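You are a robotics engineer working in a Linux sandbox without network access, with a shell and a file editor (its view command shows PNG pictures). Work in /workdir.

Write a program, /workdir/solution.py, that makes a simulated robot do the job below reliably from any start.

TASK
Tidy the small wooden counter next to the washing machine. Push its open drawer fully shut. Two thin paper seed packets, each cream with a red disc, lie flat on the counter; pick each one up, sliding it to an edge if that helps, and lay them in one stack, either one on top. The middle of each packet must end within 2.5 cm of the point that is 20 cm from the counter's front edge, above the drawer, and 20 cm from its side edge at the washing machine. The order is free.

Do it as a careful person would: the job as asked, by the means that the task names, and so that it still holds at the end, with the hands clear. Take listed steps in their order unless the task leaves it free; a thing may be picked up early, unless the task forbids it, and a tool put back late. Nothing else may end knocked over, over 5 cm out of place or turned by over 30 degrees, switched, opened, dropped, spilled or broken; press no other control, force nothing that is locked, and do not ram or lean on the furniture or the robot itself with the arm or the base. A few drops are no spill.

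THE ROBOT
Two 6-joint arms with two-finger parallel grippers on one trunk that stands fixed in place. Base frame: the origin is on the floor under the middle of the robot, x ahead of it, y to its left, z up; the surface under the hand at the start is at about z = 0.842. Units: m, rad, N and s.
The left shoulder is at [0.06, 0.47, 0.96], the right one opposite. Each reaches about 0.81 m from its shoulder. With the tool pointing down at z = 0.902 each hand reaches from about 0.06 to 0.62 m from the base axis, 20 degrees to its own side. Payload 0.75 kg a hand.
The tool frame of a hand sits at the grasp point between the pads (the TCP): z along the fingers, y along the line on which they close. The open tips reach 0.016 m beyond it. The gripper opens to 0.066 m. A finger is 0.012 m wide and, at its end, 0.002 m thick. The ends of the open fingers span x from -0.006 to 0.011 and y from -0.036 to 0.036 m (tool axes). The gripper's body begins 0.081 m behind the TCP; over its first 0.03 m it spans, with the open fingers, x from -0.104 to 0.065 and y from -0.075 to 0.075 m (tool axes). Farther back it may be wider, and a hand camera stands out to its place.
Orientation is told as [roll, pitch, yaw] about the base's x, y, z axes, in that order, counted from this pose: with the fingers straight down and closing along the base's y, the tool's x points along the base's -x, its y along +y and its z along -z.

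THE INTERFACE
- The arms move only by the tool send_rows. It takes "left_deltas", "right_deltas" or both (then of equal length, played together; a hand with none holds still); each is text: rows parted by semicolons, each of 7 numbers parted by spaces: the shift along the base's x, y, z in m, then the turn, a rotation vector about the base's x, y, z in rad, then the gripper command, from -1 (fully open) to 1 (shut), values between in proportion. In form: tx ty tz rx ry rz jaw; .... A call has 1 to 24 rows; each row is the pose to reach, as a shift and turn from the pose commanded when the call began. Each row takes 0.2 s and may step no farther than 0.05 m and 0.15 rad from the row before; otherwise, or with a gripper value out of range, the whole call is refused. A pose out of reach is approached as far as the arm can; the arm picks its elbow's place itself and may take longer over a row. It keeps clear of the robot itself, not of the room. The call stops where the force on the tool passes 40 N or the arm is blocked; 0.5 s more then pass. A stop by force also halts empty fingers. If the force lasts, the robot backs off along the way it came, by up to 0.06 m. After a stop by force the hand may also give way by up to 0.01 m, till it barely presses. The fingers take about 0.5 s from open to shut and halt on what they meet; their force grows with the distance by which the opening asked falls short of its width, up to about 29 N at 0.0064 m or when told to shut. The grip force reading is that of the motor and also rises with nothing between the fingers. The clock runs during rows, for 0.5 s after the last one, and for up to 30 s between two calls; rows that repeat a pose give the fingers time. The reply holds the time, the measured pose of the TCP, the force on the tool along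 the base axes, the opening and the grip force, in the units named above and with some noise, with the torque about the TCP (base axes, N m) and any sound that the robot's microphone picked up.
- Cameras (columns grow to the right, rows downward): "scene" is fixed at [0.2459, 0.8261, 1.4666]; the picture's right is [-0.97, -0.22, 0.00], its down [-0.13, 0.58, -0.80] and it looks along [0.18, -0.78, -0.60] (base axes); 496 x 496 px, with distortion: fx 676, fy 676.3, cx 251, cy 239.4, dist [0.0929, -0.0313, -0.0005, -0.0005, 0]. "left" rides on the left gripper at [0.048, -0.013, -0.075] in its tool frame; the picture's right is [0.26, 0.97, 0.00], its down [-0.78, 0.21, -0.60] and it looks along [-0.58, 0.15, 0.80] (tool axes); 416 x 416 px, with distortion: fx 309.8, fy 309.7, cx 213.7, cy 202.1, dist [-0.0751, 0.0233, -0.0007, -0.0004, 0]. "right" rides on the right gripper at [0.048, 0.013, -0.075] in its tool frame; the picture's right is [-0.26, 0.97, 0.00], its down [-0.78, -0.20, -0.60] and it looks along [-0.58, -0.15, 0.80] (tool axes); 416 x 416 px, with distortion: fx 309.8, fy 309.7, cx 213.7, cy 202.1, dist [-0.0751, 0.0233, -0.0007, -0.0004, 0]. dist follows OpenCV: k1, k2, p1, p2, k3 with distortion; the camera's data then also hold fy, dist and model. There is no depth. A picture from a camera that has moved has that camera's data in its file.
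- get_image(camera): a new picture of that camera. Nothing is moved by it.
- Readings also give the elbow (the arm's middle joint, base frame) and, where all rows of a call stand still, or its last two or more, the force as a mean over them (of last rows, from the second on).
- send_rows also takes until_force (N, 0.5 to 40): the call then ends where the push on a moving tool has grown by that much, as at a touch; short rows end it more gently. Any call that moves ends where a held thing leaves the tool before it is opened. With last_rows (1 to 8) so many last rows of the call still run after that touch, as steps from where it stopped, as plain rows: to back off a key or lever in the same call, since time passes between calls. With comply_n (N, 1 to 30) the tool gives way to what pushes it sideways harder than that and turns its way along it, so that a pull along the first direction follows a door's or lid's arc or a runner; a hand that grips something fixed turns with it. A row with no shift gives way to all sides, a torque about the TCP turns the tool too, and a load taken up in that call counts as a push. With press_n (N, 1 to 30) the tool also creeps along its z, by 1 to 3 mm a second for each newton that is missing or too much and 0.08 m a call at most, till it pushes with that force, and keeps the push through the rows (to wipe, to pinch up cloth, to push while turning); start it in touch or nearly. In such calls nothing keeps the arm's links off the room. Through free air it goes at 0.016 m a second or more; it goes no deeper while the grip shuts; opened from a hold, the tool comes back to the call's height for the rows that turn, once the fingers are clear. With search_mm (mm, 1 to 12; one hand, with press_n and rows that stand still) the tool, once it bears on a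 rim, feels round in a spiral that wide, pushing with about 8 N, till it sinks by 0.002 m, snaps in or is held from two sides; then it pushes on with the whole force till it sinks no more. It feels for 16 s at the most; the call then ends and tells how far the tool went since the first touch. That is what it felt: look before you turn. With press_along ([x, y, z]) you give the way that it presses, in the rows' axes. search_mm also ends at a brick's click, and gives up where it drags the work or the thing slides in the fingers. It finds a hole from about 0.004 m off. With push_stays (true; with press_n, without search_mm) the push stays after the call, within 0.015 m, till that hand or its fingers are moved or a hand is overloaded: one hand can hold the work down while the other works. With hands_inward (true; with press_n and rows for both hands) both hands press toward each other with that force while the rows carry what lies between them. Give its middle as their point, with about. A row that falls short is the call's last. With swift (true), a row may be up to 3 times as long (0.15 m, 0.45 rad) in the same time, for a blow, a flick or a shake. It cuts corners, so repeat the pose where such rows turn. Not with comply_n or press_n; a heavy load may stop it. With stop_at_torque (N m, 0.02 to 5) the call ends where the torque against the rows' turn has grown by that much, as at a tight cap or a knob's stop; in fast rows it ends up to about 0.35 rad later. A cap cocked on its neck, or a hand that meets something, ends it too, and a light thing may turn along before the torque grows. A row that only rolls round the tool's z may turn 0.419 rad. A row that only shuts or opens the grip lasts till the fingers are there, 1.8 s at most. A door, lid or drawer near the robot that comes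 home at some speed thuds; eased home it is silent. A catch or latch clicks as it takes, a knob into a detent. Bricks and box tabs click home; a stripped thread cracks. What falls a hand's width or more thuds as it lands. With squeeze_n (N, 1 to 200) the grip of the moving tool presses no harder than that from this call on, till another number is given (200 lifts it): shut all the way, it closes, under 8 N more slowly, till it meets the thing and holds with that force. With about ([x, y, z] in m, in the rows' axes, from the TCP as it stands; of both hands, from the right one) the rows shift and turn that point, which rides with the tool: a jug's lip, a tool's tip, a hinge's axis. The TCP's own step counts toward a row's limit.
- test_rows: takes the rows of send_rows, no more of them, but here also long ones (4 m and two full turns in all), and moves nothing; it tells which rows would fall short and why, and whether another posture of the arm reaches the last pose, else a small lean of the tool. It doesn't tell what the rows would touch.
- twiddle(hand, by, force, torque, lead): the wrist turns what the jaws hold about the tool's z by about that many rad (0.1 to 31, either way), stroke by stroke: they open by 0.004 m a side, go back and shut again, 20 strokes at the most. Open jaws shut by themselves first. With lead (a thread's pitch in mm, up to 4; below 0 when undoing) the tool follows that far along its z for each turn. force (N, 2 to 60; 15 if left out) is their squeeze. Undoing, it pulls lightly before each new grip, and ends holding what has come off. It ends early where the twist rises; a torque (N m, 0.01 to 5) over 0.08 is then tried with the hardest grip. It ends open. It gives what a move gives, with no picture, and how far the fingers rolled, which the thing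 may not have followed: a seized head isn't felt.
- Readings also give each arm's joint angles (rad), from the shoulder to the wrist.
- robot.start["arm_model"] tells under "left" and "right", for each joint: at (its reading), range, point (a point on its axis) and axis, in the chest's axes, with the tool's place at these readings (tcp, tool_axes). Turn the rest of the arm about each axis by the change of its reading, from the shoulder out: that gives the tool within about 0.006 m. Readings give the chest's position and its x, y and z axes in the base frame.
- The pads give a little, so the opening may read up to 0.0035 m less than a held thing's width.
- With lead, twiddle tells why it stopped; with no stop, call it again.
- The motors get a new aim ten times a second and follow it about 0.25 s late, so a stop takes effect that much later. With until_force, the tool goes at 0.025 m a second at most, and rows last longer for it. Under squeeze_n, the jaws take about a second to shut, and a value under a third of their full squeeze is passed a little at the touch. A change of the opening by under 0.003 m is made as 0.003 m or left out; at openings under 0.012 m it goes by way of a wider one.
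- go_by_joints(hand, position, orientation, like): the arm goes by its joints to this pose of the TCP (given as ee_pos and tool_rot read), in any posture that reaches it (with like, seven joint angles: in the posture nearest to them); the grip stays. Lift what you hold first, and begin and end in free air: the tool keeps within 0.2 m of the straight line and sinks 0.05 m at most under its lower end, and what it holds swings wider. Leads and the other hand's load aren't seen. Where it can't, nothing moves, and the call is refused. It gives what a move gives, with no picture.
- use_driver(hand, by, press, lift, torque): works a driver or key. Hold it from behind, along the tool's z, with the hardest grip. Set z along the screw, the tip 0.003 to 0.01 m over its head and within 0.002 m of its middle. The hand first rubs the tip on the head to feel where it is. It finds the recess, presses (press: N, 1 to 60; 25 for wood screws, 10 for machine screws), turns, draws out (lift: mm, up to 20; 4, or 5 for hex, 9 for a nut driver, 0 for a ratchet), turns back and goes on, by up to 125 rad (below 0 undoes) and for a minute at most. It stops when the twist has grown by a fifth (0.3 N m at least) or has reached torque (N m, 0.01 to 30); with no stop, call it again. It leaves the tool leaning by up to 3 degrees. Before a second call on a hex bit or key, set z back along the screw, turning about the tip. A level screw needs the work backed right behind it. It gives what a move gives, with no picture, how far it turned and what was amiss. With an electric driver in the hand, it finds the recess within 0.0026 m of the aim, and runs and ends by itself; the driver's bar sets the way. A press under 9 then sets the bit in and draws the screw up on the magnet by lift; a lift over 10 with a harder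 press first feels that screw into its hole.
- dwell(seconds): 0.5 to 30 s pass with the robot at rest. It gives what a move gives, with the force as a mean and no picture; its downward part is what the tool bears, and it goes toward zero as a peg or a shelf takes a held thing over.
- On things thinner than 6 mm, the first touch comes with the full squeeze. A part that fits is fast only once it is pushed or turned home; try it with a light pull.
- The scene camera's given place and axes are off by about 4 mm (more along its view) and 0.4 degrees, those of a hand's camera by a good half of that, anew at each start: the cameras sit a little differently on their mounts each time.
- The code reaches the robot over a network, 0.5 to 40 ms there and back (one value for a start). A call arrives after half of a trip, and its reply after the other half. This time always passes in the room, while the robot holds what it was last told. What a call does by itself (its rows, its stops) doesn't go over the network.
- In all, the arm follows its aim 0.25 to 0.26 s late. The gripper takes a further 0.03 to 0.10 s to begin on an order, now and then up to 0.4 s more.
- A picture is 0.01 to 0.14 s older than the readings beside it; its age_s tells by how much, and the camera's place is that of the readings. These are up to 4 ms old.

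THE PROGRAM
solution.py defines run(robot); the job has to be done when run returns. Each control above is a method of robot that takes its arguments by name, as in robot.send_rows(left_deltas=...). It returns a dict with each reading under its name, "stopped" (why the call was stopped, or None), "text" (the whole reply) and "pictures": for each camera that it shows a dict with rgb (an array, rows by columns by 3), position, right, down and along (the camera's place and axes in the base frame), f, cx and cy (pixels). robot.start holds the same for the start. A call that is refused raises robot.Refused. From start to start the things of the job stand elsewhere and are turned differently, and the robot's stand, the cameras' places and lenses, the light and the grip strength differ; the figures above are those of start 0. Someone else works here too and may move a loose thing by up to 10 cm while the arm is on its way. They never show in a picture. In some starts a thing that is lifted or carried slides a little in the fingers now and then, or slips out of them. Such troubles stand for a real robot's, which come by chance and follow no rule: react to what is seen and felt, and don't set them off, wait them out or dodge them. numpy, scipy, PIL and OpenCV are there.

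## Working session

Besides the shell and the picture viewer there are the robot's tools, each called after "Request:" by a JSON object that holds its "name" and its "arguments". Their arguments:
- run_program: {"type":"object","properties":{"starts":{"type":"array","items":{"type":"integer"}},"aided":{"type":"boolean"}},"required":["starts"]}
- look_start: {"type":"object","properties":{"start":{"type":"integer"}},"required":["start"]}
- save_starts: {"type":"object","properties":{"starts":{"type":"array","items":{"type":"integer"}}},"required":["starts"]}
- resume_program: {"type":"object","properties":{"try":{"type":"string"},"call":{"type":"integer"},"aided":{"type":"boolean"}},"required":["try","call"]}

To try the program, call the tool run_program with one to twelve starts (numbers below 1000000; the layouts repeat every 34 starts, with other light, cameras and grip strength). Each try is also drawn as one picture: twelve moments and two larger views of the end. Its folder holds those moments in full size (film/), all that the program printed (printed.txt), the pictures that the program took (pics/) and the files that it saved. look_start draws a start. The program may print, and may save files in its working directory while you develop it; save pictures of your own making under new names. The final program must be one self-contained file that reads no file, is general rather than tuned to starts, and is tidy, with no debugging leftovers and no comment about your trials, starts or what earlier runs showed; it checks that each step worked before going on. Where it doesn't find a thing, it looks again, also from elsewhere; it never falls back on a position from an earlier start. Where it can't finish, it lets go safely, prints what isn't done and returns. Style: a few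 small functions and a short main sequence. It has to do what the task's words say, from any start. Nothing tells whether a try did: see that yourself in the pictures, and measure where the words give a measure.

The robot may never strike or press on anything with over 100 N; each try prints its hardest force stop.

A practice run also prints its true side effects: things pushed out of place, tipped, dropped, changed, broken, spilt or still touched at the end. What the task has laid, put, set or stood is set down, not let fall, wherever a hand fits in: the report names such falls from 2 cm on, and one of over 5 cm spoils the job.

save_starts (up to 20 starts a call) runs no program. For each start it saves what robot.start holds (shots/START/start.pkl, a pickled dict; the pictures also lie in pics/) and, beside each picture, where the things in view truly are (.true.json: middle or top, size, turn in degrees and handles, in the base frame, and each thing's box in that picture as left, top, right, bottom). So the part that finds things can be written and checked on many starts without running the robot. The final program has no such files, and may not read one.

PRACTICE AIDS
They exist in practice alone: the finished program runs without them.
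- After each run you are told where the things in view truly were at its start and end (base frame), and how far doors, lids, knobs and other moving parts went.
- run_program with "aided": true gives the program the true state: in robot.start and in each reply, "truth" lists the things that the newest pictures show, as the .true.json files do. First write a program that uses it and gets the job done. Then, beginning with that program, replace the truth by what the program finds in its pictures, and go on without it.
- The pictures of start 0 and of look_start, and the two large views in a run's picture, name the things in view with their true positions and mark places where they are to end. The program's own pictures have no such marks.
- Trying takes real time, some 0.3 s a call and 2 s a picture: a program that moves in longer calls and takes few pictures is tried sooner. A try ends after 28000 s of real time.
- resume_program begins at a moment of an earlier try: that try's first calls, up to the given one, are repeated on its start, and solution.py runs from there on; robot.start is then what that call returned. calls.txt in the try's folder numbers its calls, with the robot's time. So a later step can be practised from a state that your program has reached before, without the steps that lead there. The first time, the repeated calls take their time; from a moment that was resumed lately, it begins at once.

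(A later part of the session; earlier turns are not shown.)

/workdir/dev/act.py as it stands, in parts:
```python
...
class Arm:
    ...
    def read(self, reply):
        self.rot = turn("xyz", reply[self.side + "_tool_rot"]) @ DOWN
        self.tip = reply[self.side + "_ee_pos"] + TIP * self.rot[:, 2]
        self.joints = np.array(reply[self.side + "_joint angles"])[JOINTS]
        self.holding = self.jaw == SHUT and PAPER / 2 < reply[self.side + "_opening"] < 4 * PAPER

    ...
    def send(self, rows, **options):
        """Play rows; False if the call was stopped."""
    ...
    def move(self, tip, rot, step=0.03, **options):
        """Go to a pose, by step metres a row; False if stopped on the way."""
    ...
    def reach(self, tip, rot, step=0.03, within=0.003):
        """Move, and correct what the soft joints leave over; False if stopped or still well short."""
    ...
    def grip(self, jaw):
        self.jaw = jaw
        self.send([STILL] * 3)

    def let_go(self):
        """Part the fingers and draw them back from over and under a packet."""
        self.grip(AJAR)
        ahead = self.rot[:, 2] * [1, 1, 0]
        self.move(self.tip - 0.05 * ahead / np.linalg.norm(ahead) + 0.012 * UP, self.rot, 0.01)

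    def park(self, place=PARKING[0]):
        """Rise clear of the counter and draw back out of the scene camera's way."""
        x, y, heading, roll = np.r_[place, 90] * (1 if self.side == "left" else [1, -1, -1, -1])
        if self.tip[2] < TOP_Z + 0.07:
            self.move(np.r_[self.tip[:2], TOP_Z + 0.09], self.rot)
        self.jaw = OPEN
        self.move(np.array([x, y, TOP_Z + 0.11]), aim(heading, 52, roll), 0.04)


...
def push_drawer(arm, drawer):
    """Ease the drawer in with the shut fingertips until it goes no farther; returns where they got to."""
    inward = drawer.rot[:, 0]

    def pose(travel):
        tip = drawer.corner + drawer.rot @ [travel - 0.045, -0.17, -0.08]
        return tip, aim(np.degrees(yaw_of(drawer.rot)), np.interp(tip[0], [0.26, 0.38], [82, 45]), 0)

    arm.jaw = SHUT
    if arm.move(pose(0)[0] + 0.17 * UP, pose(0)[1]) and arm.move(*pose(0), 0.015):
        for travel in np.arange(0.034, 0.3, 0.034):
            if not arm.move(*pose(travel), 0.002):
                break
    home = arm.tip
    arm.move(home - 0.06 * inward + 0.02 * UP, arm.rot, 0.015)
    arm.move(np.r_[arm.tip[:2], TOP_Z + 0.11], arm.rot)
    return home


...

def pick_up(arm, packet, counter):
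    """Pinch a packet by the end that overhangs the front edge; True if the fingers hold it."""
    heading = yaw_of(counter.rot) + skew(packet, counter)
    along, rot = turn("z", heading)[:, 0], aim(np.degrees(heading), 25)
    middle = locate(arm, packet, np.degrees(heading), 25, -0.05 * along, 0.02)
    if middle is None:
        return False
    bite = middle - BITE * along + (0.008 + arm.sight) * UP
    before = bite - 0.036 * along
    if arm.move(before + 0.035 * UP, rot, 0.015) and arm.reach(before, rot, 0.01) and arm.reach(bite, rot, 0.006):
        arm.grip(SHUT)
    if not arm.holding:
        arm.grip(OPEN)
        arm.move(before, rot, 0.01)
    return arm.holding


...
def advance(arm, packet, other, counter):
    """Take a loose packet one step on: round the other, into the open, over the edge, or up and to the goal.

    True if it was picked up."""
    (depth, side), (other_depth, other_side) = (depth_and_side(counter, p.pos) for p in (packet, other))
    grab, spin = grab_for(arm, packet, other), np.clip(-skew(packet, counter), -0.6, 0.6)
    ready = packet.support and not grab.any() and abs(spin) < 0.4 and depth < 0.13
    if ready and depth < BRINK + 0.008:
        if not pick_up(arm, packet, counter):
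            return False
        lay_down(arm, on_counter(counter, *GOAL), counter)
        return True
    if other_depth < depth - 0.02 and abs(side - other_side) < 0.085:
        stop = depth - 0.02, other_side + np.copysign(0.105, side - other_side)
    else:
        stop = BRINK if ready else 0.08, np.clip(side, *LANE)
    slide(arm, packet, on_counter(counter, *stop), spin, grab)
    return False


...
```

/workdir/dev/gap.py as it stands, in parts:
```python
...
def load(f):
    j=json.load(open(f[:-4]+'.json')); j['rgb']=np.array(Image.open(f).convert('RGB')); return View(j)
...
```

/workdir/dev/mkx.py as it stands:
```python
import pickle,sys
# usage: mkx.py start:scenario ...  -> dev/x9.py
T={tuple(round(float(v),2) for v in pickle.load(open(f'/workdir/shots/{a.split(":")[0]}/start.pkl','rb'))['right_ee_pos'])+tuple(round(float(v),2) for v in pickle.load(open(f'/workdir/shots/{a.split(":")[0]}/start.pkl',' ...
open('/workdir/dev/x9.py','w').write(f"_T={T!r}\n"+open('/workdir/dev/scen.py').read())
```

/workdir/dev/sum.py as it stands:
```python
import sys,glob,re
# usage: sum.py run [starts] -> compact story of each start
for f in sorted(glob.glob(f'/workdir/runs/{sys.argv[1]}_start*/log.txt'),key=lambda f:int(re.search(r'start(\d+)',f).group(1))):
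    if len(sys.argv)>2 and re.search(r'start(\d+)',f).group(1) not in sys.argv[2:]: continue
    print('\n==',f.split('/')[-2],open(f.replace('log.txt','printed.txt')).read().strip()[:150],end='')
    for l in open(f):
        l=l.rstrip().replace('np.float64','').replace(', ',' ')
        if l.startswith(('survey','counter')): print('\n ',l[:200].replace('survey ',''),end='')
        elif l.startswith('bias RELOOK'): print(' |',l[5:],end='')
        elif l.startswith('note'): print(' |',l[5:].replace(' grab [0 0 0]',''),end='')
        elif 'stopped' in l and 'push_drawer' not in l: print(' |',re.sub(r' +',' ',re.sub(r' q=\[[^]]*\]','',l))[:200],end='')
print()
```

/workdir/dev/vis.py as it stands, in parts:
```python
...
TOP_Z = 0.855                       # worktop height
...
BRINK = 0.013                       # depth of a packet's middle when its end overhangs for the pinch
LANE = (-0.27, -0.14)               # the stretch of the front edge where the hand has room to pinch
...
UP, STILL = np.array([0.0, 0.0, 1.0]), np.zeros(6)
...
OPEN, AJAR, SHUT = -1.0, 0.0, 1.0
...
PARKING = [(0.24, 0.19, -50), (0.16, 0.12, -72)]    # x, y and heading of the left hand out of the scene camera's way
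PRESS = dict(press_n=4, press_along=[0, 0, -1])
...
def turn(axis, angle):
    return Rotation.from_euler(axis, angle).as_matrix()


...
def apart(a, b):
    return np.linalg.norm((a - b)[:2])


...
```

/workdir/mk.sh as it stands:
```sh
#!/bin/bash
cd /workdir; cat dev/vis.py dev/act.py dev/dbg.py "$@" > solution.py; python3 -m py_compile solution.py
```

```bash
cd /workdir && python3 - <<'E'
import json,glob,collections
c=collections.Counter()
for f in sorted(glob.glob('shots/*/pics/*scene*.true.json')):
    t=json.load(open(f)); t=t['things'] if isinstance(t,dict) else t
    for x in t:
        if x['name']=='seed packet': c[tuple(sorted(set(round(k[2],4) for k in x['own_corners'])))]+=1
print(c)
print(json.dumps(t)[:3500])
E
```

```text
Counter({(0.855,): 148})
[{"name": "soap cupboard drawer", "centre": [0.47, -0.02, 0.735], "handles": [[0.287, -0.02, 0.755]], "moves": "slides", "axis": [-1.0, 0.0, 0.0], "now": 0.12, "shut_open": [0.0, 0.336], "box": [125, 237, 282, 452]}, {"name": "seed packet", "centre": [0.53, 0.23, 0.856], "corners": [[0.575, 0.199, 0.855], [0.576, 0.259, 0.855], [0.486, 0.261, 0.855], [0.485, 0.201, 0.855]], "top_z": 0.856, "own_corners": [[0.575, 0.199, 0.855], [0.576, 0.259, 0.855], [0.486, 0.261, 0.855], [0.485, 0.201, 0.855]], "lies_open": 1.0, "box": [73, 297, 135, 330]}, {"name": "folding top", "top": [0.65, -0.02, 0.855], "size": [0.64, 0.4], "yaw": -90.0}, {"name": "seed packet", "centre": [0.52, -0.01, 0.856], "corners": [[0.567, 0.017, 0.855], [0.477, 0.022, 0.855], [0.473, -0.037, 0.855], [0.563, -0.042, 0.855]], "top_z": 0.856, "own_corners": [[0.563, -0.042, 0.855], [0.567, 0.017, 0.855], [0.477, 0.022, 0.855], [0.473, -0.037, 0.855]], "lies_open": 1.0, "box": [152, 236, 203, 261]}, {"name": "laundry soap bar", "centre": [0.37,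 -0.155, 0.724], "size": [0.08, 0.055, 0.035], "yaw": -86.0, "tilt": 0, "foot_top_z": [0.707, 0.742], "box": [254, 263, 276, 288]}, {"name": "laundry soap bar", "centre": [0.371, -0.059, 0.724], "size": [0.08, 0.055, 0.035], "yaw": -94.0, "tilt": 0, "foot_top_z": [0.707, 0.742], "box": [233, 285, 260, 313]}, {"name": "second peg jaw", "centre": [0.551, -0.253, 0.869], "handles": [[0.561, -0.225, 0.87]], "moves": "turns", "axis": [-0.94, 0.34, 0.0], "pivot": [0.551, -0.253, 0.865], "now": -0.0, "shut_open": [0.0, 9.0]}, {"name": "third peg jaw", "centre": [0.583, -0.232, 0.869], "handles": [[0.577, -0.261, 0.87]], "moves": "turns", "axis": [0.98, -0.2, 0.0], "pivot": [0.583, -0.232, 0.865], "now": -0.0, "shut_open": [0.0, 9.0]}, {"name": "laundry soap bar", "centre": [0.369, 0.037, 0.724], "size": [0.08, 0.055, 0.035], "yaw": -86.0, "tilt": 0, "foot_top_z": [0.707, 0.742], "box": [214, 311, 240, 341]}, {"name": "laundry soap bar", "centre": [0.371, 0.133, 0.724], "size": [0.08, 0.055, 0.035], "yaw": -88.0, "tilt": 0, "foot_top_z": [0.707, 0.742], "box": [188, 338, 219, 373]}, {"name": "laundry soap bar", "centre": [0.371, 0.231, 0.724], "size": [0.08, 0.055, 0.035], "yaw": -88.0, "tilt": 0, "foot_top_z": [0.707, 0.742], "box": [173, 370, 194, 384]}, {"name": "blue clothes peg", "centre": [0.583, -0.234, 0.862], "size": [0.072, 0.01, 0.006], "yaw": 79.0, "tilt": 0, "foot_top_z": [0.859, 0.865]}, {"name": "washing machine start button", "centre": [0.334, 0.395, 0.76], "handles": [[0.332, 0.395, 0.76]], "moves": "slides", "axis": [1.0, 0.0, 0.0], "now": -0.0, "shut_open": [0.0, 0.002], "box": [148, 448, 156, 459]}, {"name": "seventh peg jaw", "centre": [0.59, -0.285, 0.869], "handles": [[0.574, -0.311, 0.87]], "moves": "turns", "axis": [0.84, -0.54, 0.0], "pivot": [0.59, -0.286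, 0.865], "now": -0.0, "shut_open": [0.0, 9.0]}, {"name": "wooden clothes peg", "centre": [0.589, -0.287, 0.862], "size": [0.072, 0.01, 0.006], "yaw": 57.0, "tilt": 0, "foot_top_z": [0.859, 0.865]}, {"name": "sixth peg jaw", "centre": [0.625, -0.245, 0.869], "handles": [[0.632, -0.275, 0.87]], "moves": "turns", "axis": [0.97, 0.24, 0.0], "pivot": [0.625, -0.246, 0.865], "now": -0.0, "shut_open": [0.0, 9.0], "box": [187, 176, 194, 185]}]
```

```bash
cd /workdir && cp dev/act.py dev/act_v2.py && cp dev/vis.py dev/vis_v2.py && grep -h "n=12" runs/018_*/log.txt runs/019_*/log.txt | grep "slide:489" | sed -E 's/.*tip=\[([^]]*)\].*h=(-?[0-9]+) d=([0-9]+).*/\1 \2 \3/' | awk '{print $3}' | sort -n | tr '\n' ' '; echo; python3 - <<'E'
import pickle,numpy as np
s=pickle.load(open('/workdir/shots/30/start.pkl','rb'))
m=s['arm_model']['left']
for k in m: print(k,np.round(np.array(m[k],float),3).tolist())
E
python3 dev/sum.py 019 24 9 | cut -c1-260
```

```text
0.822 0.8525 0.8535 0.8537 0.854 0.8541 0.8546 0.8554 0.8554 0.8555 0.8557 0.8559 0.8559 0.856 0.8562 0.8562 0.8563 0.8565 0.8565 0.8565 0.8566 0.8567 0.8567 0.8567 0.8568 0.8568 0.8568 0.8568 0.8568 0.8569 0.857 0.857 0.8572 0.8573 0.8574 0.8578 0.8581 0.8582 0.8584 0.8584 0.8586 
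at [0.898, 0.258, 0.0, 1.28, 0.001, 1.616, 0.897]
range [[-3.054, 3.054], [-1.815, 1.222], [0.0, 0.0], [0.035, 3.107], [-3.054, 3.054], [-1.833, 2.199], [-3.054, 3.054]]
point [[0.06, 0.47, -0.048], [0.06, 0.47, 0.0], [0.06, 0.47, 0.0], [0.144, 0.365, 0.275], [0.268, 0.209, 0.282], [0.33, 0.131, 0.285], [0.33, 0.132, 0.18]]
axis [[0.0, 0.0, -1.0], [0.782, 0.623, 0.0], [0.0, 0.0, 0.0], [0.782, 0.623, 0.0], [-0.623, 0.782, -0.033], [0.782, 0.623, -0.001], [0.008, -0.009, 1.0]]
slides [0.0, 0.0, 0.0, 0.0, 0.0, 0.0, 0.0]
tcp [0.329, 0.132, 0.085]
tool_axes [[-1.0, -0.0, 0.008], [-0.0, 1.0, 0.009], [-0.008, 0.009, -1.0]]

== 019_start9 Done: the drawer is shut and the seed packets lie stacked at the goal.
  counter scenario off
  counter [0.4259 0.315  0.855 ] 0.0 bias [4 0 0]
  @22 [111 -92 -1 1.0] [101 -333 -3 1.0] | RELOOK now [-2 12 0] | slide to [13 -140] spin 1 bias [-2 12 0] sight 3
  @28 [111 -92 -1 1.0] [101 -333 -3 1.0] | slide to [13 -140] spin 1 bias [-1 12 1] sight 6
  @40 [101 -333 -3 1.0] [11 -142 0 0.79] | pick True
  @55 [101 -333 -3 1.0] [215 -211 1 0.99] | slide to [200 -200] spin 0 bias [-6 11 -4] sight 5
  @67 [101 -333 -3 1.0] [201 -200 1 0.99] | slide to [13 -270] spin 3 bias [-2 14 -1] sight 6
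  @79 [201 -200 1 0.98] [12 -273 0 0.78] | pick True
  @94 [201 -166 0 0.8] [201 -200 1 0.61] | slide to [80 -166] spin 0 grab [1 18 0] bias [-4 11 -1] sight 8
  @106 [77 -169 0 1.0] [201 -200 1 0.99] | slide to [13 -169] spin 0 bias [0 12 1] sight 5
  @118 [201 -200 1 0.98] [13 -170 1 0.79] | pick True
  @133 [199 -202 0 0.82] [202 -201 0 0.0]
== 019_start24 Done: the drawer is shut and the seed packets lie stacked at the goal.
  counter scenario behind
  counter [0.4223 0.3662 0.855 ] 0.5 bias [-1 0 0]
  @22 [111 -90 -1 1.0] [101 -331 -3 0.99] | slide to [13 -140] spin 1 bias [-2 4 1] sight 2
  @34 [101 -331 -3 1.0] [14 -142 0 0.77] | pick True
  @50 [200 -201 -1 0.99] [101 -331 -3 0.99] | slide to [13 -270] spin 3 bias [-5 4 1] sight 3 | ^^ staged
  @62 [200 -201 -1 0.99] [12 -271 0 0.77] | slide to [285 -190] spin 0 grab [-33 18 0] bias [-2 4 0] sight 2 | ^^ staged
  @74 [281 -187 -1 1.0] [12 -271 0 0.77] | pick True
  @89 [198 -197 0 0.89] [289 -187 -2 0.89] | slide to [269 -92] spin 2 bias [-4 2 0] sight 2
  @101 [268 -88 2 0.99] [196 -194 4 0.99] | slide to [80 -140] spin -2 bias [-3 2 0] sight 3
  @115 [76 -137 0 1.0] [196 -195 4 1.0] | slide to [13 -140] spin 0 bias [-3 4 1] sight 2
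  @127 [196 -195 4 1.0] [13 -141 0 0.77] | pick True
  @143 [202 -197 -1 0.74] [199 -194 -1 0.0]
```

```bash
cd /workdir && python3 - <<'E'
s=open('dev/act.py').read()
old=s[s.index('    def let_go(self):'):s.index('        self.jaw = OPEN\n        self.move(np.array([x, y, TOP_Z + 0.11])')]
new='''    def touch(self, spot, rot):
        """Set the shut fingertips down on a spot with a light push; True if they bear on the worktop."""
        self.jaw = SHUT
        return (self.move(spot + 0.033 * UP, rot, 0.015) and self.reach(spot + 0.011 * UP, rot, 0.008, 0.005)
                and self.send([STILL] * 12, **PRESS) and abs(self.tip[2] - TOP_Z) < 0.015)

    def drag(self, shift, spin):
        """Shift and turn the fingertips, keeping up their push. They stop short: the springy arm goes on as it lifts."""
        end, rot = self.tip + shift * max(0, 1 - 0.004 / np.linalg.norm(shift)), turn("z", spin) @ self.rot
        for _ in range(3):
            if not self.move(np.r_[end[:2], self.tip[2]], rot, 0.006, **PRESS) or apart(self.tip, end) < 0.002:
                break
        self.slack[1] = 1

    def lift_off(self):
        """Raise the fingertips straight up; at full stretch, that takes tilting them toward level."""
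        above = self.tip + 0.03 * UP
        self.move(above, self.rot, 0.008)
        if self.tip[2] < above[2] - 0.018:
            self.move(above, Rotation.from_rotvec(0.2 * np.cross(self.rot[:, 2], UP)).as_matrix() @ self.rot, 0.008)

    def let_go(self):
        """Part the fingers and draw them back from over and under a packet."""
        self.grip(AJAR)
        ahead = self.rot[:, 2] * [1, 1, 0]
        self.move(self.tip - 0.05 * ahead / np.linalg.norm(ahead) + 0.012 * UP, self.rot, 0.01)

    def park(self, place=PARKING[0]):
        """Rise clear of the counter and draw back out of the scene camera's way."""
        x, y, heading, roll = np.r_[place, 90] * (1 if self.side == "left" else [1, -1, -1, -1])
        if self.tip[2] < TOP_Z + 0.07:
            self.move(np.r_[(self.tip - 0.02 * self.rot[:, 2])[:2], TOP_Z + 0.09], self.rot)
'''
s=s.replace(old,new)
old=s[s.index('    arm.jaw = SHUT\n    if arm.move(middle + grab + 0.033'):s.index('\n\ndef pick_up')]
new='''    if arm.touch(middle + grab, rot):
        arm.drag(target + turn("z", spin) @ grab - packet.pos - grab, spin)
        arm.bias, arm.sight = np.r_[middle[:2], arm.tip[2]] - packet.pos, arm.tip[2] - middle[2]
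    arm.lift_off()
'''
s=s.replace(old,new)
s=s.replace('''    if ready and depth < BRINK + 0.008:
''','''    if ready and depth < BRINK + 0.008 and abs(side - np.clip(side, *LANE)) < 0.03:
''')
open('dev/act.py','w').write(s)
E
diff dev/act_v2.py dev/act.py; python3 dev/mkx.py 30:far 7:rot2 11:edges 14:neargoal && ./mk.sh dev/x9.py && cat dev/x9.py | head -1; python3 - <<'E'
import json,glob
for n in (7,11,14,30,4,13,17,21,27):
    t=json.load(open(glob.glob(f'/workdir/shots/{n}/pics/*scene*.true.json')[0])); t=t['things'] if isinstance(t,dict) else t
    print(n,[x['top'] for x in t if x['name']=='folding top'],[ (x['name'],x.get('centre'),x.get('size')) for x in t if 'basket' in x['name']])
E
```

```text
92a93,113
>     def touch(self, spot, rot):
>         """Set the shut fingertips down on a spot with a light push; True if they bear on the worktop."""
>         self.jaw = SHUT
>         return (self.move(spot + 0.033 * UP, rot, 0.015) and self.reach(spot + 0.011 * UP, rot, 0.008, 0.005)
>                 and self.send([STILL] * 12, **PRESS) and abs(self.tip[2] - TOP_Z) < 0.015)
> 
>     def drag(self, shift, spin):
>         """Shift and turn the fingertips, keeping up their push. They stop short: the springy arm goes on as it lifts."""
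>         end, rot = self.tip + shift * max(0, 1 - 0.004 / np.linalg.norm(shift)), turn("z", spin) @ self.rot
>         for _ in range(3):
>             if not self.move(np.r_[end[:2], self.tip[2]], rot, 0.006, **PRESS) or apart(self.tip, end) < 0.002:
>                 break
>         self.slack[1] = 1
> 
>     def lift_off(self):
>         """Raise the fingertips straight up; at full stretch, that takes tilting them toward level."""
>         above = self.tip + 0.03 * UP
>         self.move(above, self.rot, 0.008)
>         if self.tip[2] < above[2] - 0.018:
>             self.move(above, Rotation.from_rotvec(0.2 * np.cross(self.rot[:, 2], UP)).as_matrix() @ self.rot, 0.008)
> 
103c124
<             self.move(np.r_[self.tip[:2], TOP_Z + 0.09], self.rot)
---
>             self.move(np.r_[(self.tip - 0.02 * self.rot[:, 2])[:2], TOP_Z + 0.09], self.rot)
214,222c235,236
<     arm.jaw = SHUT
<     if arm.move(middle + grab + 0.033 * UP, rot, 0.015) and arm.reach(middle + grab + 0.011 * UP, rot, 0.008, 0.005):
<         arm.send([STILL] * 12, **PRESS)
<         shift = target + turn("z", spin) @ grab - packet.pos - grab
<         end = arm.tip + shift * (1 - 0.004 / np.linalg.norm(shift))     # the springy arm goes on as it lifts off
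<         rot = turn("z", spin) @ arm.rot
<         for _ in range(3):
<             if not arm.move(np.r_[end[:2], arm.tip[2]], rot, 0.006, **PRESS) or apart(arm.tip, end) < 0.002:
<                 break
---
>     if arm.touch(middle + grab, rot):
>         arm.drag(target + turn("z", spin) @ grab - packet.pos - grab, spin)
224,225c238
<         arm.slack[1] = 1
<     arm.move(arm.tip + 0.03 * UP, arm.rot, 0.008)
---
>     arm.lift_off()
274c287
<     if ready and depth < BRINK + 0.008:
---
>     if ready and depth < BRINK + 0.008 and abs(side - np.clip(side, *LANE)) < 0.03:
_T={(0.33, -0.13, 1.01, 0.33, 0.13, 1.05): 'far', (0.34, -0.11, 1.01, 0.32, 0.16, 1.05): 'rot2', (0.34, -0.09, 1.01, 0.38, 0.22, 1.01): 'edges', (0.28, -0.08, 1.07, 0.32, 0.16, 1.06): 'neargoal'}
7 [[0.65, -0.02, 0.855]] []
11 [[0.65, -0.02, 0.855]] []
14 [[0.65, -0.02, 0.855]] []
30 [[0.7, -0.02, 0.855]] [('peg basket', [0.616, -0.23, 0.88], [0.17, 0.24, 0.05])]
4 [[0.65, 0.03, 0.855]] [('peg basket', [0.545, -0.18, 0.88], [0.17, 0.24, 0.05])]
13 [[0.65, -0.02, 0.855]] []
17 [[0.7, -0.02, 0.855]] []
21 [[0.65, 0.03, 0.855]] []
27 [[0.65, 0.03, 0.855]] [('peg basket', [0.667, -0.18, 0.88], [0.17, 0.24, 0.05])]
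```

Request:
{"name": "run_program", "arguments": {"starts": [30,7,11,14], "aided": true}}

```text
start 30: the program ran to its end; ended at 701 s after 403 calls; force stops 3, the hardest at 49 N; side effects: none; picture: runs/020_start30/film.png
truly, at the start (base frame, m): soap cupboard drawer middle [0.52, -0.02, 0.735], slid to 0.12 (shut 0.0, open 0.336); seed packet middle [0.58, 0.23, 0.856], its own corners [[0.625, 0.199, 0.855], [0.625, 0.259, 0.855], [0.536, 0.261, 0.855], [0.535, 0.201, 0.855]], 100% lying open; folding top top [0.7, -0.02, 0.855], turned -90.0 degrees; seed packet middle [0.57, -0.01, 0.856], its own corners [[0.613, -0.042, 0.855], [0.617, 0.017, 0.855], [0.527, 0.023, 0.855], [0.523, -0.037, 0.855]], 100% lying open; second peg jaw middle [0.537, -0.218, 0.869], turned to -0.0 degrees (shut 0.0, open 9.0); third peg jaw middle [0.569, -0.197, 0.869], turned to -0.0 degrees (shut 0.0, open 9.0); blue clothes peg middle [0.569, -0.199, 0.862], turned 79.0 degrees; laundry soap bar middle [0.42, -0.155, 0.724], turned -86.0 degrees; laundry soap bar middle [0.421, -0.059, 0.724], turned -94.0 degrees; seventh peg jaw middle [0.576, -0.25, 0.869], turned to -0.0 degrees (shut 0.0, open 9.0); wooden clothes peg middle [0.575, -0.252, 0.862], turned 57.0 degrees; sixth peg jaw middle [0.611, -0.21, 0.869], turned to -0.0 degrees (shut 0.0, open 9.0); red clothes peg middle [0.611, -0.212, 0.862], turned 104.0 degrees; laundry soap bar middle [0.421, 0.133, 0.724], turned -87.0 degrees; peg basket middle [0.616, -0.23, 0.88], turned -87.0 degrees; ninth peg jaw middle [0.628, -0.207, 0.869], turned to -0.0 degrees (shut 0.0, open 9.0)
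truly, at the end (base frame, m): soap cupboard drawer middle [0.64, -0.02, 0.735], slid to -0.0 (shut 0.0, open 0.336); seed packet middle [0.671, 0.122, 0.856], its own corners [[0.717, 0.095, 0.855], [0.714, 0.154, 0.855], [0.625, 0.15, 0.855], [0.627, 0.09, 0.855]], 100% lying open; folding top top [0.7, -0.02, 0.855], turned -90.0 degrees; seed packet middle [0.654, -0.068, 0.856], its own corners [[0.698, -0.1, 0.855], [0.7, -0.04, 0.855], [0.61, -0.036, 0.855], [0.608, -0.096, 0.855]], 100% lying open; second peg jaw middle [0.537, -0.218, 0.869], turned to -0.0 degrees (shut 0.0, open 9.0); third peg jaw middle [0.569, -0.197, 0.869], turned to -0.0 degrees (shut 0.0, open 9.0); seventh peg jaw middle [0.576, -0.25, 0.869], turned to -0.0 degrees (shut 0.0, open 9.0); wooden clothes peg middle [0.575, -0.252, 0.862], turned 57.0 degrees; sixth peg jaw middle [0.611, -0.21, 0.869], turned to -0.0 degrees (shut 0.0, open 9.0); peg basket middle [0.616, -0.23, 0.88], turned -87.0 degrees; fifth peg jaw middle [0.616, -0.271, 0.869], turned to -0.0 degrees (shut 0.0, open 9.0); yellow clothes peg middle [0.618, -0.272, 0.862], turned 164.0 degrees; ninth peg jaw middle [0.628, -0.207, 0.869], turned to -0.0 degrees (shut 0.0, open 9.0); first peg jaw middle [0.661, -0.247, 0.869], turned to -0.0 degrees (shut 0.0, open 9.0); red clothes peg middle [0.662, -0.249, 0.862], turned 109.0 degrees
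truly, parts that move: soap cupboard drawer slides from 0 (shut) to 336 (open) mm: 120 at the start, -0 to 120 on the way, -0 at the end; second peg jaw turns from 0 (shut) to 9 (open) degrees: -0 at the start, -0 to -0 on the way, -0 at the end; third peg jaw turns from 0 (shut) to 9 (open) degrees: -0 at the start, -0 to -0 on the way, -0 at the end; seventh peg jaw turns from 0 (shut) to 9 (open) degrees: -0 at the start, -0 to -0 on the way, -0 at the end; sixth peg jaw turns from 0 (shut) to 9 (open) degrees: -0 at the start, -0 to -0 on the way, -0 at the end; ninth peg jaw turns from 0 (shut) to 9 (open) degrees: -0 at the start, -0 to -0 on the way, -0 at the end; washing machine start button slides from 0 (shut) to 2 (open) mm: -0 at the start, -0 to -0 on the way, -0 at the end; fifth peg jaw turns from 0 (shut) to 9 (open) degrees: -0 at the start, -0 to -0 on the way, -0 at the end
Not done: stacking the seed packets (the packets do not come to lie in one stack at the goal).

start 7: the program ran to its end; ended at 277 s after 158 calls; force stops 1, the hardest at 40 N; side effects: none; picture: runs/020_start7/film.png
truly, at the start (base frame, m): soap cupboard drawer middle [0.47, -0.02, 0.735], slid to 0.12 (shut 0.0, open 0.336); seed packet middle [0.53, 0.23, 0.856], its own corners [[0.575, 0.199, 0.855], [0.575, 0.259, 0.855], [0.486, 0.261, 0.855], [0.485, 0.201, 0.855]], 100% lying open; folding top top [0.65, -0.02, 0.855], turned -90.0 degrees; seed packet middle [0.52, -0.01, 0.856], its own corners [[0.563, -0.042, 0.855], [0.567, 0.017, 0.855], [0.477, 0.023, 0.855], [0.473, -0.037, 0.855]], 100% lying open; laundry soap bar middle [0.37, -0.155, 0.724], turned -86.0 degrees; laundry soap bar middle [0.371, -0.059, 0.724],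 turned -94.0 degrees; second peg jaw middle [0.551, -0.252, 0.869], turned to -0.0 degrees (shut 0.0, open 9.0); wooden clothes peg middle [0.551, -0.25, 0.862], turned -110.0 degrees; third peg jaw middle [0.583, -0.231, 0.869], turned to -0.0 degrees (shut 0.0, open 9.0); blue clothes peg middle [0.583, -0.233, 0.862], turned 79.0 degrees; laundry soap bar middle [0.369, 0.037, 0.724], turned -86.0 degrees; laundry soap bar middle [0.371, 0.133, 0.724], turned -87.0 degrees; laundry soap bar middle [0.371, 0.231, 0.724], turned -88.0 degrees; seventh peg jaw middle [0.59, -0.284, 0.869], turned to -0.0 degrees (shut 0.0, open 9.0); wooden clothes peg middle [0.589, -0.286, 0.862], turned 57.0 degrees; sixth peg jaw middle [0.625, -0.244, 0.869], turned to -0.0 degrees (shut 0.0, open 9.0)
truly, at the end (base frame, m): soap cupboard drawer middle [0.59, -0.02, 0.735], slid to -0.0 (shut 0.0, open 0.336); seed packet middle [0.617, 0.121, 0.856], its own corners [[0.663, 0.092, 0.856], [0.661, 0.152, 0.855], [0.571, 0.15, 0.855], [0.573, 0.09, 0.855]], 100% lying open; folding top top [0.65, -0.02, 0.855], turned -90.0 degrees; seed packet middle [0.62, 0.117, 0.856], its own corners [[0.665, 0.087, 0.855], [0.666, 0.147, 0.855], [0.576, 0.147, 0.855], [0.575, 0.087, 0.855]], 100% lying open; second peg jaw middle [0.551, -0.252, 0.869], turned to -0.0 degrees (shut 0.0, open 9.0); third peg jaw middle [0.583, -0.231, 0.869], turned to -0.0 degrees (shut 0.0, open 9.0); blue clothes peg middle [0.583, -0.233, 0.862], turned 79.0 degrees; seventh peg jaw middle [0.59, -0.284, 0.869], turned to -0.0 degrees (shut 0.0, open 9.0); sixth peg jaw middle [0.625, -0.244, 0.869], turned to -0.0 degrees (shut 0.0, open 9.0); red clothes peg middle [0.625, -0.246, 0.862], turned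 104.0 degrees; peg basket middle [0.63, -0.264, 0.88], turned -87.0 degrees; fifth peg jaw middle [0.63, -0.305, 0.869], turned to -0.0 degrees (shut 0.0, open 9.0); ninth peg jaw middle [0.642, -0.241, 0.869], turned to -0.0 degrees (shut 0.0, open 9.0); yellow clothes peg middle [0.632, -0.306, 0.862], turned 164.0 degrees; wooden clothes peg middle [0.642, -0.239, 0.862], turned -77.0 degrees
truly, parts that move: soap cupboard drawer slides from 0 (shut) to 336 (open) mm: 120 at the start, -0 to 120 on the way, -0 at the end; second peg jaw turns from 0 (shut) to 9 (open) degrees: -0 at the start, -0 to -0 on the way, -0 at the end; third peg jaw turns from 0 (shut) to 9 (open) degrees: -0 at the start, -0 to -0 on the way, -0 at the end; seventh peg jaw turns from 0 (shut) to 9 (open) degrees: -0 at the start, -0 to -0 on the way, -0 at the end; sixth peg jaw turns from 0 (shut) to 9 (open) degrees: -0 at the start, -0 to -0 on the way, -0 at the end; washing machine start button slides from 0 (shut) to 2 (open) mm: -0 at the start, -0 to -0 on the way, -0 at the end; ninth peg jaw turns from 0 (shut) to 9 (open) degrees: -0 at the start, -0 to -0 on the way, -0 at the end; fourth peg jaw turns from 0 (shut) to 9 (open) degrees: -0 at the start, -0 to -0 on the way, -0 at the end
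Done: the drawer is shut and the seed packets lie stacked at the goal.

start 11: the program ran to its end; ended at 240 s after 133 calls; force stops 1, the hardest at 40 N; side effects: none; picture: runs/020_start11/film.png
truly, at the start (base frame, m): soap cupboard drawer middle [0.47, -0.02, 0.735], slid to 0.12 (shut 0.0, open 0.336); seed packet middle [0.53, 0.23, 0.856], its own corners [[0.575, 0.199, 0.855], [0.575, 0.259, 0.855], [0.486, 0.261, 0.855], [0.485, 0.201, 0.855]], 100% lying open; folding top top [0.65, -0.02, 0.855], turned -90.0 degrees; seed packet middle [0.518, -0.01, 0.855], its own corners [[0.561, -0.042, 0.855], [0.564, 0.018, 0.855], [0.474, 0.023, 0.855], [0.471, -0.037, 0.855]], 100% lying open; second peg jaw middle [0.551, -0.106, 0.869], turned to -0.0 degrees (shut 0.0, open 9.0); third peg jaw middle [0.583, -0.085, 0.869], turned to -0.0 degrees (shut 0.0, open 9.0); blue clothes peg middle [0.583, -0.087, 0.862], turned 79.0 degrees; seventh peg jaw middle [0.59, -0.138, 0.869], turned to -0.0 degrees (shut 0.0, open 9.0); laundry soap bar middle [0.371, 0.231, 0.724], turned -88.0 degrees; laundry soap bar middle [0.371, -0.059, 0.724], turned -94.0 degrees; wooden clothes peg middle [0.589, -0.14, 0.862], turned 57.0 degrees; laundry soap bar middle [0.37, -0.155, 0.724], turned -86.0 degrees; laundry soap bar middle [0.371, 0.133, 0.724], turned -87.0 degrees; washing machine start button middle [0.334, 0.395, 0.76], slid to -0.0 (shut 0.0, open 0.002); sixth peg jaw middle [0.625, -0.098, 0.869], turned to -0.0 degrees (shut 0.0, open 9.0); laundry soap bar middle [0.369, 0.037, 0.724], turned -86.0 degrees
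truly, at the end (base frame, m): soap cupboard drawer middle [0.59, -0.02, 0.735], slid to 0.0 (shut 0.0, open 0.336); seed packet middle [0.624, 0.126, 0.856], its own corners [[0.667, 0.094, 0.855], [0.67, 0.154, 0.855], [0.58, 0.158, 0.855], [0.578, 0.098, 0.856]], 100% lying open; folding top top [0.65, -0.02, 0.855], turned -90.0 degrees; seed packet middle [0.62, 0.134, 0.856], its own corners [[0.665, 0.104, 0.856], [0.665, 0.164, 0.855], [0.575, 0.164, 0.855], [0.575, 0.104, 0.856]], 100% lying open; washing machine start button middle [0.334, 0.395, 0.76], slid to -0.0 (shut 0.0, open 0.002); second peg jaw middle [0.541, -0.093, 0.869], turned to -0.0 degrees (shut 0.0, open 9.0); seventh peg jaw middle [0.58, -0.126, 0.869], turned to -0.0 degrees (shut 0.0, open 9.0); wooden clothes peg middle [0.579, -0.128, 0.862], turned 56.0 degrees; third peg jaw middle [0.574, -0.072, 0.869], turned to -0.0 degrees (shut 0.0, open 9.0); washing machine power button middle [0.334, 0.5, 0.76], slid to -0.0 (shut 0.0, open 0.002); fifth peg jaw middle [0.619, -0.149, 0.869], turned to -0.0 degrees (shut 0.0, open 9.0); yellow clothes peg middle [0.621, -0.149, 0.862], turned 162.0 degrees; peg basket middle [0.62, -0.107, 0.88], turned -89.0 degrees; sixth peg jaw middle [0.615, -0.087, 0.869], turned to -0.0 degrees (shut 0.0, open 9.0); ninth peg jaw middle [0.633, -0.085, 0.869], turned to -0.0 degrees (shut 0.0, open 9.0); first peg jaw middle [0.665, -0.125, 0.869], turned to -0.0 degrees (shut 0.0, open 9.0)
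truly, parts that move: soap cupboard drawer slides from 0 (shut) to 336 (open) mm: 120 at the start, -0 to 120 on the way, 0 at the end; second peg jaw turns from 0 (shut) to 9 (open) degrees: -0 at the start, -0 to -0 on the way, -0 at the end; third peg jaw turns from 0 (shut) to 9 (open) degrees: -0 at the start, -0 to -0 on the way, -0 at the end; seventh peg jaw turns from 0 (shut) to 9 (open) degrees: -0 at the start, -0 to -0 on the way, -0 at the end; washing machine start button slides from 0 (shut) to 2 (open) mm: -0 at the start, -0 to -0 on the way, -0 at the end; sixth peg jaw turns from 0 (shut) to 9 (open) degrees: -0 at the start, -0 to -0 on the way, -0 at the end; washing machine power button slides from 0 (shut) to 2 (open) mm: -0 at the start, -0 to -0 on the way, -0 at the end; fifth peg jaw turns from 0 (shut) to 9 (open) degrees: -0 at the start, -0 to -0 on the way, -0 at the end
Done: the drawer is shut and the seed packets lie stacked at the goal.

start 14: the program ran to its end; ended at 256 s after 144 calls; force stops 1, the hardest at 50 N; side effects: none; picture: runs/020_start14/film.png
truly, at the start (base frame, m): soap cupboard drawer middle [0.47, -0.02, 0.735], slid to 0.12 (shut 0.0, open 0.336); seed packet middle [0.53, 0.23, 0.856], its own corners [[0.575, 0.199, 0.855], [0.576, 0.259, 0.855], [0.486, 0.261, 0.855], [0.485, 0.201, 0.855]], 100% lying open; folding top top [0.65, -0.02, 0.855], turned -90.0 degrees; seed packet middle [0.52, -0.01, 0.856], its own corners [[0.563, -0.042, 0.855], [0.567, 0.017, 0.855], [0.477, 0.022, 0.855], [0.473, -0.037, 0.855]], 100% lying open; second peg jaw middle [0.484, -0.218, 0.869], turned to -0.0 degrees (shut 0.0, open 9.0); wooden clothes peg middle [0.484, -0.216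, 0.862], turned -110.0 degrees; third peg jaw middle [0.516, -0.197, 0.869], turned to -0.0 degrees (shut 0.0, open 9.0); blue clothes peg middle [0.516, -0.199, 0.862], turned 79.0 degrees; laundry soap bar middle [0.371, 0.133, 0.724], turned -88.0 degrees; laundry soap bar middle [0.371, 0.231, 0.724], turned -88.0 degrees; laundry soap bar middle [0.371, -0.059, 0.724], turned -94.0 degrees; laundry soap bar middle [0.369, 0.037, 0.724], turned -86.0 degrees; seventh peg jaw middle [0.523, -0.25, 0.869], turned to -0.0 degrees (shut 0.0, open 9.0); wooden clothes peg middle [0.522, -0.252, 0.862], turned 57.0 degrees; laundry soap bar middle [0.37, -0.155, 0.724], turned -86.0 degrees; sixth peg jaw middle [0.558, -0.21, 0.869], turned to -0.0 degrees (shut 0.0, open 9.0)
truly, at the end (base frame, m): soap cupboard drawer middle [0.59, -0.02, 0.735], slid to -0.0 (shut 0.0, open 0.336); seed packet middle [0.619, 0.122, 0.856], its own corners [[0.664, 0.092, 0.855], [0.664, 0.152, 0.855], [0.574, 0.152, 0.855], [0.574, 0.092, 0.855]], 100% lying open; folding top top [0.65, -0.02, 0.855], turned -90.0 degrees; seed packet middle [0.616, 0.123, 0.856], its own corners [[0.661, 0.093, 0.856], [0.661, 0.153, 0.855], [0.571, 0.153, 0.855], [0.571, 0.093, 0.855]], 100% lying open; second peg jaw middle [0.484, -0.218, 0.869], turned to -0.0 degrees (shut 0.0, open 9.0); wooden clothes peg middle [0.484, -0.216, 0.862], turned -110.0 degrees; third peg jaw middle [0.516, -0.197, 0.869], turned to -0.0 degrees (shut 0.0, open 9.0); seventh peg jaw middle [0.523, -0.25, 0.869], turned to -0.0 degrees (shut 0.0, open 9.0); wooden clothes peg middle [0.522, -0.252, 0.862], turned 57.0 degrees; sixth peg jaw middle [0.558, -0.21, 0.869], turned to -0.0 degrees (shut 0.0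, open 9.0); red clothes peg middle [0.558, -0.213, 0.862], turned 104.0 degrees; peg basket middle [0.563, -0.23, 0.88], turned -87.0 degrees; fifth peg jaw middle [0.563, -0.271, 0.869], turned to -0.0 degrees (shut 0.0, open 9.0); yellow clothes peg middle [0.565, -0.272, 0.862], turned 164.0 degrees; ninth peg jaw middle [0.575, -0.207, 0.869], turned to -0.0 degrees (shut 0.0, open 9.0); wooden clothes peg middle [0.575, -0.205, 0.862], turned -77.0 degrees
truly, parts that move: soap cupboard drawer slides from 0 (shut) to 336 (open) mm: 120 at the start, -0 to 120 on the way, -0 at the end; second peg jaw turns from 0 (shut) to 9 (open) degrees: -0 at the start, -0 to -0 on the way, -0 at the end; third peg jaw turns from 0 (shut) to 9 (open) degrees: -0 at the start, -0 to -0 on the way, -0 at the end; seventh peg jaw turns from 0 (shut) to 9 (open) degrees: -0 at the start, -0 to -0 on the way, -0 at the end; sixth peg jaw turns from 0 (shut) to 9 (open) degrees: -0 at the start, -0 to -0 on the way, -0 at the end; washing machine start button slides from 0 (shut) to 2 (open) mm: -0 at the start, -0 to -0 on the way, -0 at the end; fifth peg jaw turns from 0 (shut) to 9 (open) degrees: -0 at the start, -0 to -0 on the way, -0 at the end; washing machine power button slides from 0 (shut) to 2 (open) mm: -0 at the start, -0 to -0 on the way, -0 at the end
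Done: the drawer is shut and the seed packets lie stacked at the goal.
```

```bash
cd /workdir && python3 dev/sum.py 020 | cut -c1-330
```

```text
== 020_start7 Done: the drawer is shut and the seed packets lie stacked at the goal.
  counter scenario rot2
  counter [0.4271 0.326  0.855 ] 0.0 bias [-9 0 0]
  @20 [99 -329 -4 0.99] [109 -88 -1 0.99] | RELOOK now [-8 -9 0] | slide to [60 -110] spin -40 bias [-8 -9 0] sight 3
  @26 [99 -329 -4 0.99] [109 -88 -1 0.99] | slide to [60 -110] spin -40 bias [-8 -9 2] sight 7 | ^^ staged
  @39 [99 -329 -4 0.99] [52 -112 -40 0.95] | slide to [70 -250] spin -30 bias [-6 -9 4] sight 6 | ^^ staged
  @51 [69 -253 -34 0.98] [52 -112 -40 0.95] | slide to [80 -260] spin -35 bias [-7 -8 4] sight 7 | ^^ staged
  @64 [74 -256 -69 1.0] [52 -112 -39 0.95] | slide to [80 -256] spin 34 bias [-8 -8 0] sight 3
  @76 [75 -255 -48 1.0] [52 -112 -40 0.95] | slide to [80 -255] spin 34 bias [-7 -8 0] sight 4
  @88 [75 -254 -16 1.0] [52 -112 -40 0.95] | slide to [13 -254] spin 16 bias [-6 -9 0] sight 5
  @101 [52 -112 -40 0.94] [11 -259 0 0.72] | pick True
  @119 [199 -202 -1 1.0] [52 -112 -40 0.95] | slide to [80 -140] spin 34 bias [-9 -8 -1] sight 4
  @131 [199 -202 -1 1.0] [74 -139 -6 0.98] | slide to [13 -140] spin 6 bias [-8 -8 -1] sight 4
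  @143 [199 -202 -1 1.0] [14 -142 1 0.72] | pick True
  @158 [196 -198 1 0.64] [200 -203 1 0.0]
== 020_start11 Done: the drawer is shut and the seed packets lie stacked at the goal.
  counter scenario edges
  counter [0.4234 0.3112 0.855 ] 0.5 bias [-3 0 0]
  @21 [111 -92 -1 0.97] [97 -335 -3 0.79] | slide to [170 -40] spin 0 bias [-4 7 2] sight 1 | ^^ staged
  @33 [168 -39 -2 0.98] [97 -335 -3 0.79] | slide to [48 -400] spin 0 bias [-6 13 4] sight 4 | ^^ staged
  @46 [168 -39 -2 0.96] [54 -401 30 0.79] | slide to [80 -140] spin 2 bias [-5 6 4] sight 5
  @58 [74 -142 0 0.96] [54 -401 30 0.78] | slide to [13 -142] spin 0 bias [-3 7 4] sight 3
  @70 [54 -401 31 0.82] [14 -142 1 0.73] | pick True
  @85 [204 -199 -2 0.9] [54 -401 31 0.78] | RELOOK now [-7 15 4] | slide to [80 -270] spin -31 bias [-7 15 4] sight 3
  @91 [204 -199 -2 0.88] [54 -401 31 0.8] | slide to [80 -270] spin -31 bias [-7 14 -3] sight -4
  @106 [79 -265 8 0.92] [204 -199 -2 0.88] | slide to [13 -265] spin -8 bias [-5 9 4] sight 2
  @118 [204 -199 -2 0.88] [13 -265 2 0.74] | pick True
  @133 [201 -191 1 0.64] [205 -197 1 0.0]
== 020_start14 Done: the drawer is shut and the seed packets lie stacked at the goal.
  counter scenario neargoal
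  counter [0.4142 0.3181 0.855 ] 0.5 bias [-3 0 0]
  @22 [100 -327 -4 0.99] [110 -88 -1 0.97] | RELOOK now [-1 -9 0] | slide to [170 -165] spin 0 bias [-1 -9 0] sight 3
  @28 [100 -327 -4 1.0] [110 -88 -1 0.97] | slide to [170 -165] spin 0 bias [0 -8 3] sight 3 | ^^ staged
  @41 [100 -327 -4 0.99] [168 -165 -1 0.93] | slide to [155 -255] spin 0 bias [-1 -8 4] sight 2 | ^^ staged
  @53 [155 -252 -3 1.0] [168 -165 -1 0.94] | slide to [80 -165] spin 1 bias [1 -9 2] sight 1
  @65 [155 -252 -3 1.0] [82 -168 -2 0.95] | slide to [135 -273] spin 3 bias [0 -8 3] sight 2
  @78 [133 -271 0 0.97] [82 -168 -2 0.94] | slide to [80 -270] spin 0 bias [0 -8 3] sight 1
  @90 [82 -273 0 0.98] [82 -168 -2 0.95] | slide to [13 -168] spin 2 bias [-1 -8 1] sight 1
  @102 [82 -273 0 0.98] [14 -169 1 0.7] | pick True
  @117 [198 -196 0 1.0] [82 -273 0 0.98] | slide to [13 -270] spin 0 bias [-2 -9 2] sight 2
  @129 [198 -196 0 1.0] [15 -275 1 0.73] | pick True
  @144 [196 -195 0 0.81] [198 -197 0 0.0]
== 020_start30 Not done: stacking the seed packets (the packets do not come to lie in one stack at the goal).
  counter scenario far
  counter [0.4643 0.319  0.855 ] 0.0 bias [12 0 0]
  @22 [109 -90 -1 0.99] [100 -330 -3 0.99] | slide to [150 -360] spin 0 bias [8 4 -1] sight 4 | ^^ staged
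  @36 [109 -90 -1 0.99] [144 -352 -2 0.99] | slide to [180 -385] spin 0 grab [-32 19 0] bias [8 5 -1] sight 5 | ^^ staged
  @47 [109 -90 -1 0.99] [179 -382 -2 0.98] | slide to [13 -140] spin 1 bias [10 8 -1] sight 5
  @59 [179 -382 -2 0.97] [12 -142 -1 0.79] | pick True
  @74 [199 -197 3 1.0] [179 -382 -2 0.98] | slide to [80 -270] spin 2 grab [-32 19 0] bias [7 3 2] sight 7
  @90 [199 -197 3 1.0] [180 -383 -2 0.99] | slide to [80 -270] spin 2 grab [-32 19 0] bias [6 3 4] sight 8
  @108 [199 -197 3 0.99] [180 -383 -2 0.99] | slide to [80 -270] spin 2 grab [-32 19 0] bias [6 3 2] sight 6
  @123 [180 -383 -2 0.99] [199 -197 3 0.98] | slide to [80 -270] spin 2 grab [-32 19 0] bias [6 3 1] sight 5
  @140 [199 -197 3 1.0] [180 -383 -2 0.98] | 143 271.0 l vance:569>slide:505>locate:451 n=10 tip=[0.4853 0.0791 0.8731] h=-44 d=44 F=[ 8 -7 -1] o=0.0656 g=0 stopped in row 5 (left hand): the force on the tool passed its limit at 49 N (the readin | RELOOK now [22 -1 1] | slide to [80 -270] spin 2 grab [-32 19 0] bias [22 -1 1] si
  @147 [199 -197 3 0.98] [180 -383 -2 0.98] | RELOOK now [5 2 1] | slide to [80 -270] spin 2 grab [-32 19 0] bias [5 2 1] sight 5
  @154 [199 -197 3 0.99] [180 -383 -2 0.99] | slide to [80 -270] spin 2 grab [-32 19 0] bias [5 2 1] sight 5
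  @168 [180 -383 -2 1.0] [199 -197 3 0.99] | slide to [80 -270] spin 2 grab [-32 19 0] bias [7 3 1] sight 5
  @184 [199 -197 3 0.99] [180 -384 -3 0.99] | slide to [80 -270] spin 3 grab [-32 20 0] bias [6 3 3] sight 7
  @200 [199 -197 3 0.99] [181 -385 -2 0.99] | slide to [80 -270] spin 2 grab [-32 19 0] bias [6 3 4] sight 8
  @216 [199 -197 3 1.0] [182 -385 -2 0.99] | slide to [80 -270] spin 2 grab [-32 19 0] bias [7 3 5] sight 9
  @232 [199 -197 3 0.99] [182 -386 -2 0.99] | slide to [80 -270] spin 2 grab [-32 19 0] bias [6 3 1] sight 5
  @251 [199 -197 3 1.0] [182 -386 -3 1.0] | 255 460.0 l vance:569>slide:505>locate:451 n= 9 tip=[0.484 0.0908 0.8762] h=-42 d=40 F=[-3 2 1] o=0.066 g=0 stopped in row 3 (left hand): the force on the tool passed its limit at 40 N (the readings a | RELOOK now [23 -8 1] | slide to [80 -270] spin 3 grab [-32 20 0] bias [23 -8 1] sig
  @259 [199 -197 3 1.0] [182 -386 -3 0.98] | RELOOK now [5 2 1] | slide to [80 -270] spin 3 grab [-32 20 0] bias [5 2 1] sight 5
  @268 [199 -197 3 1.0] [182 -386 -3 0.99] | slide to [80 -270] spin 3 grab [-32 20 0] bias [6 3 4] sight 8
  @284 [199 -197 3 1.0] [182 -386 -3 0.96] | slide to [80 -270] spin 3 grab [-32 19 0] bias [7 3 4] sight 9
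  @302 [199 -197 3 1.0] [182 -386 -3 0.98] | slide to [80 -270] spin 3 grab [-32 19 0] bias [6 2 5] sight 9
  @318 [199 -197 3 1.0] [182 -386 -3 0.98] | slide to [80 -270] spin 3 grab [-32 19 0] bias [6 2 5] sight 9
  @334 [199 -197 3 0.99] [182 -386 -3 0.99] | slide to [80 -270] spin 3 grab [-32 19 0] bias [6 3 2] sight 7
  @353 [199 -197 3 1.0] [183 -388 -1 0.99] | slide to [80 -270] spin 1 grab [-33 19 0] bias [5 2 0] sight 4
  @371 [199 -197 3 1.0] [183 -388 -1 0.98] | RELOOK now [19 -5 0] | slide to [80 -270] spin 1 grab [-33 19 0] bias [19 -5 0] sight 4
  @380 [199 -197 3 1.0] [183 -388 -1 0.98] | slide to [80 -270] spin 1 grab [-33 19 0] bias [18 -5 -2] sight 2
```

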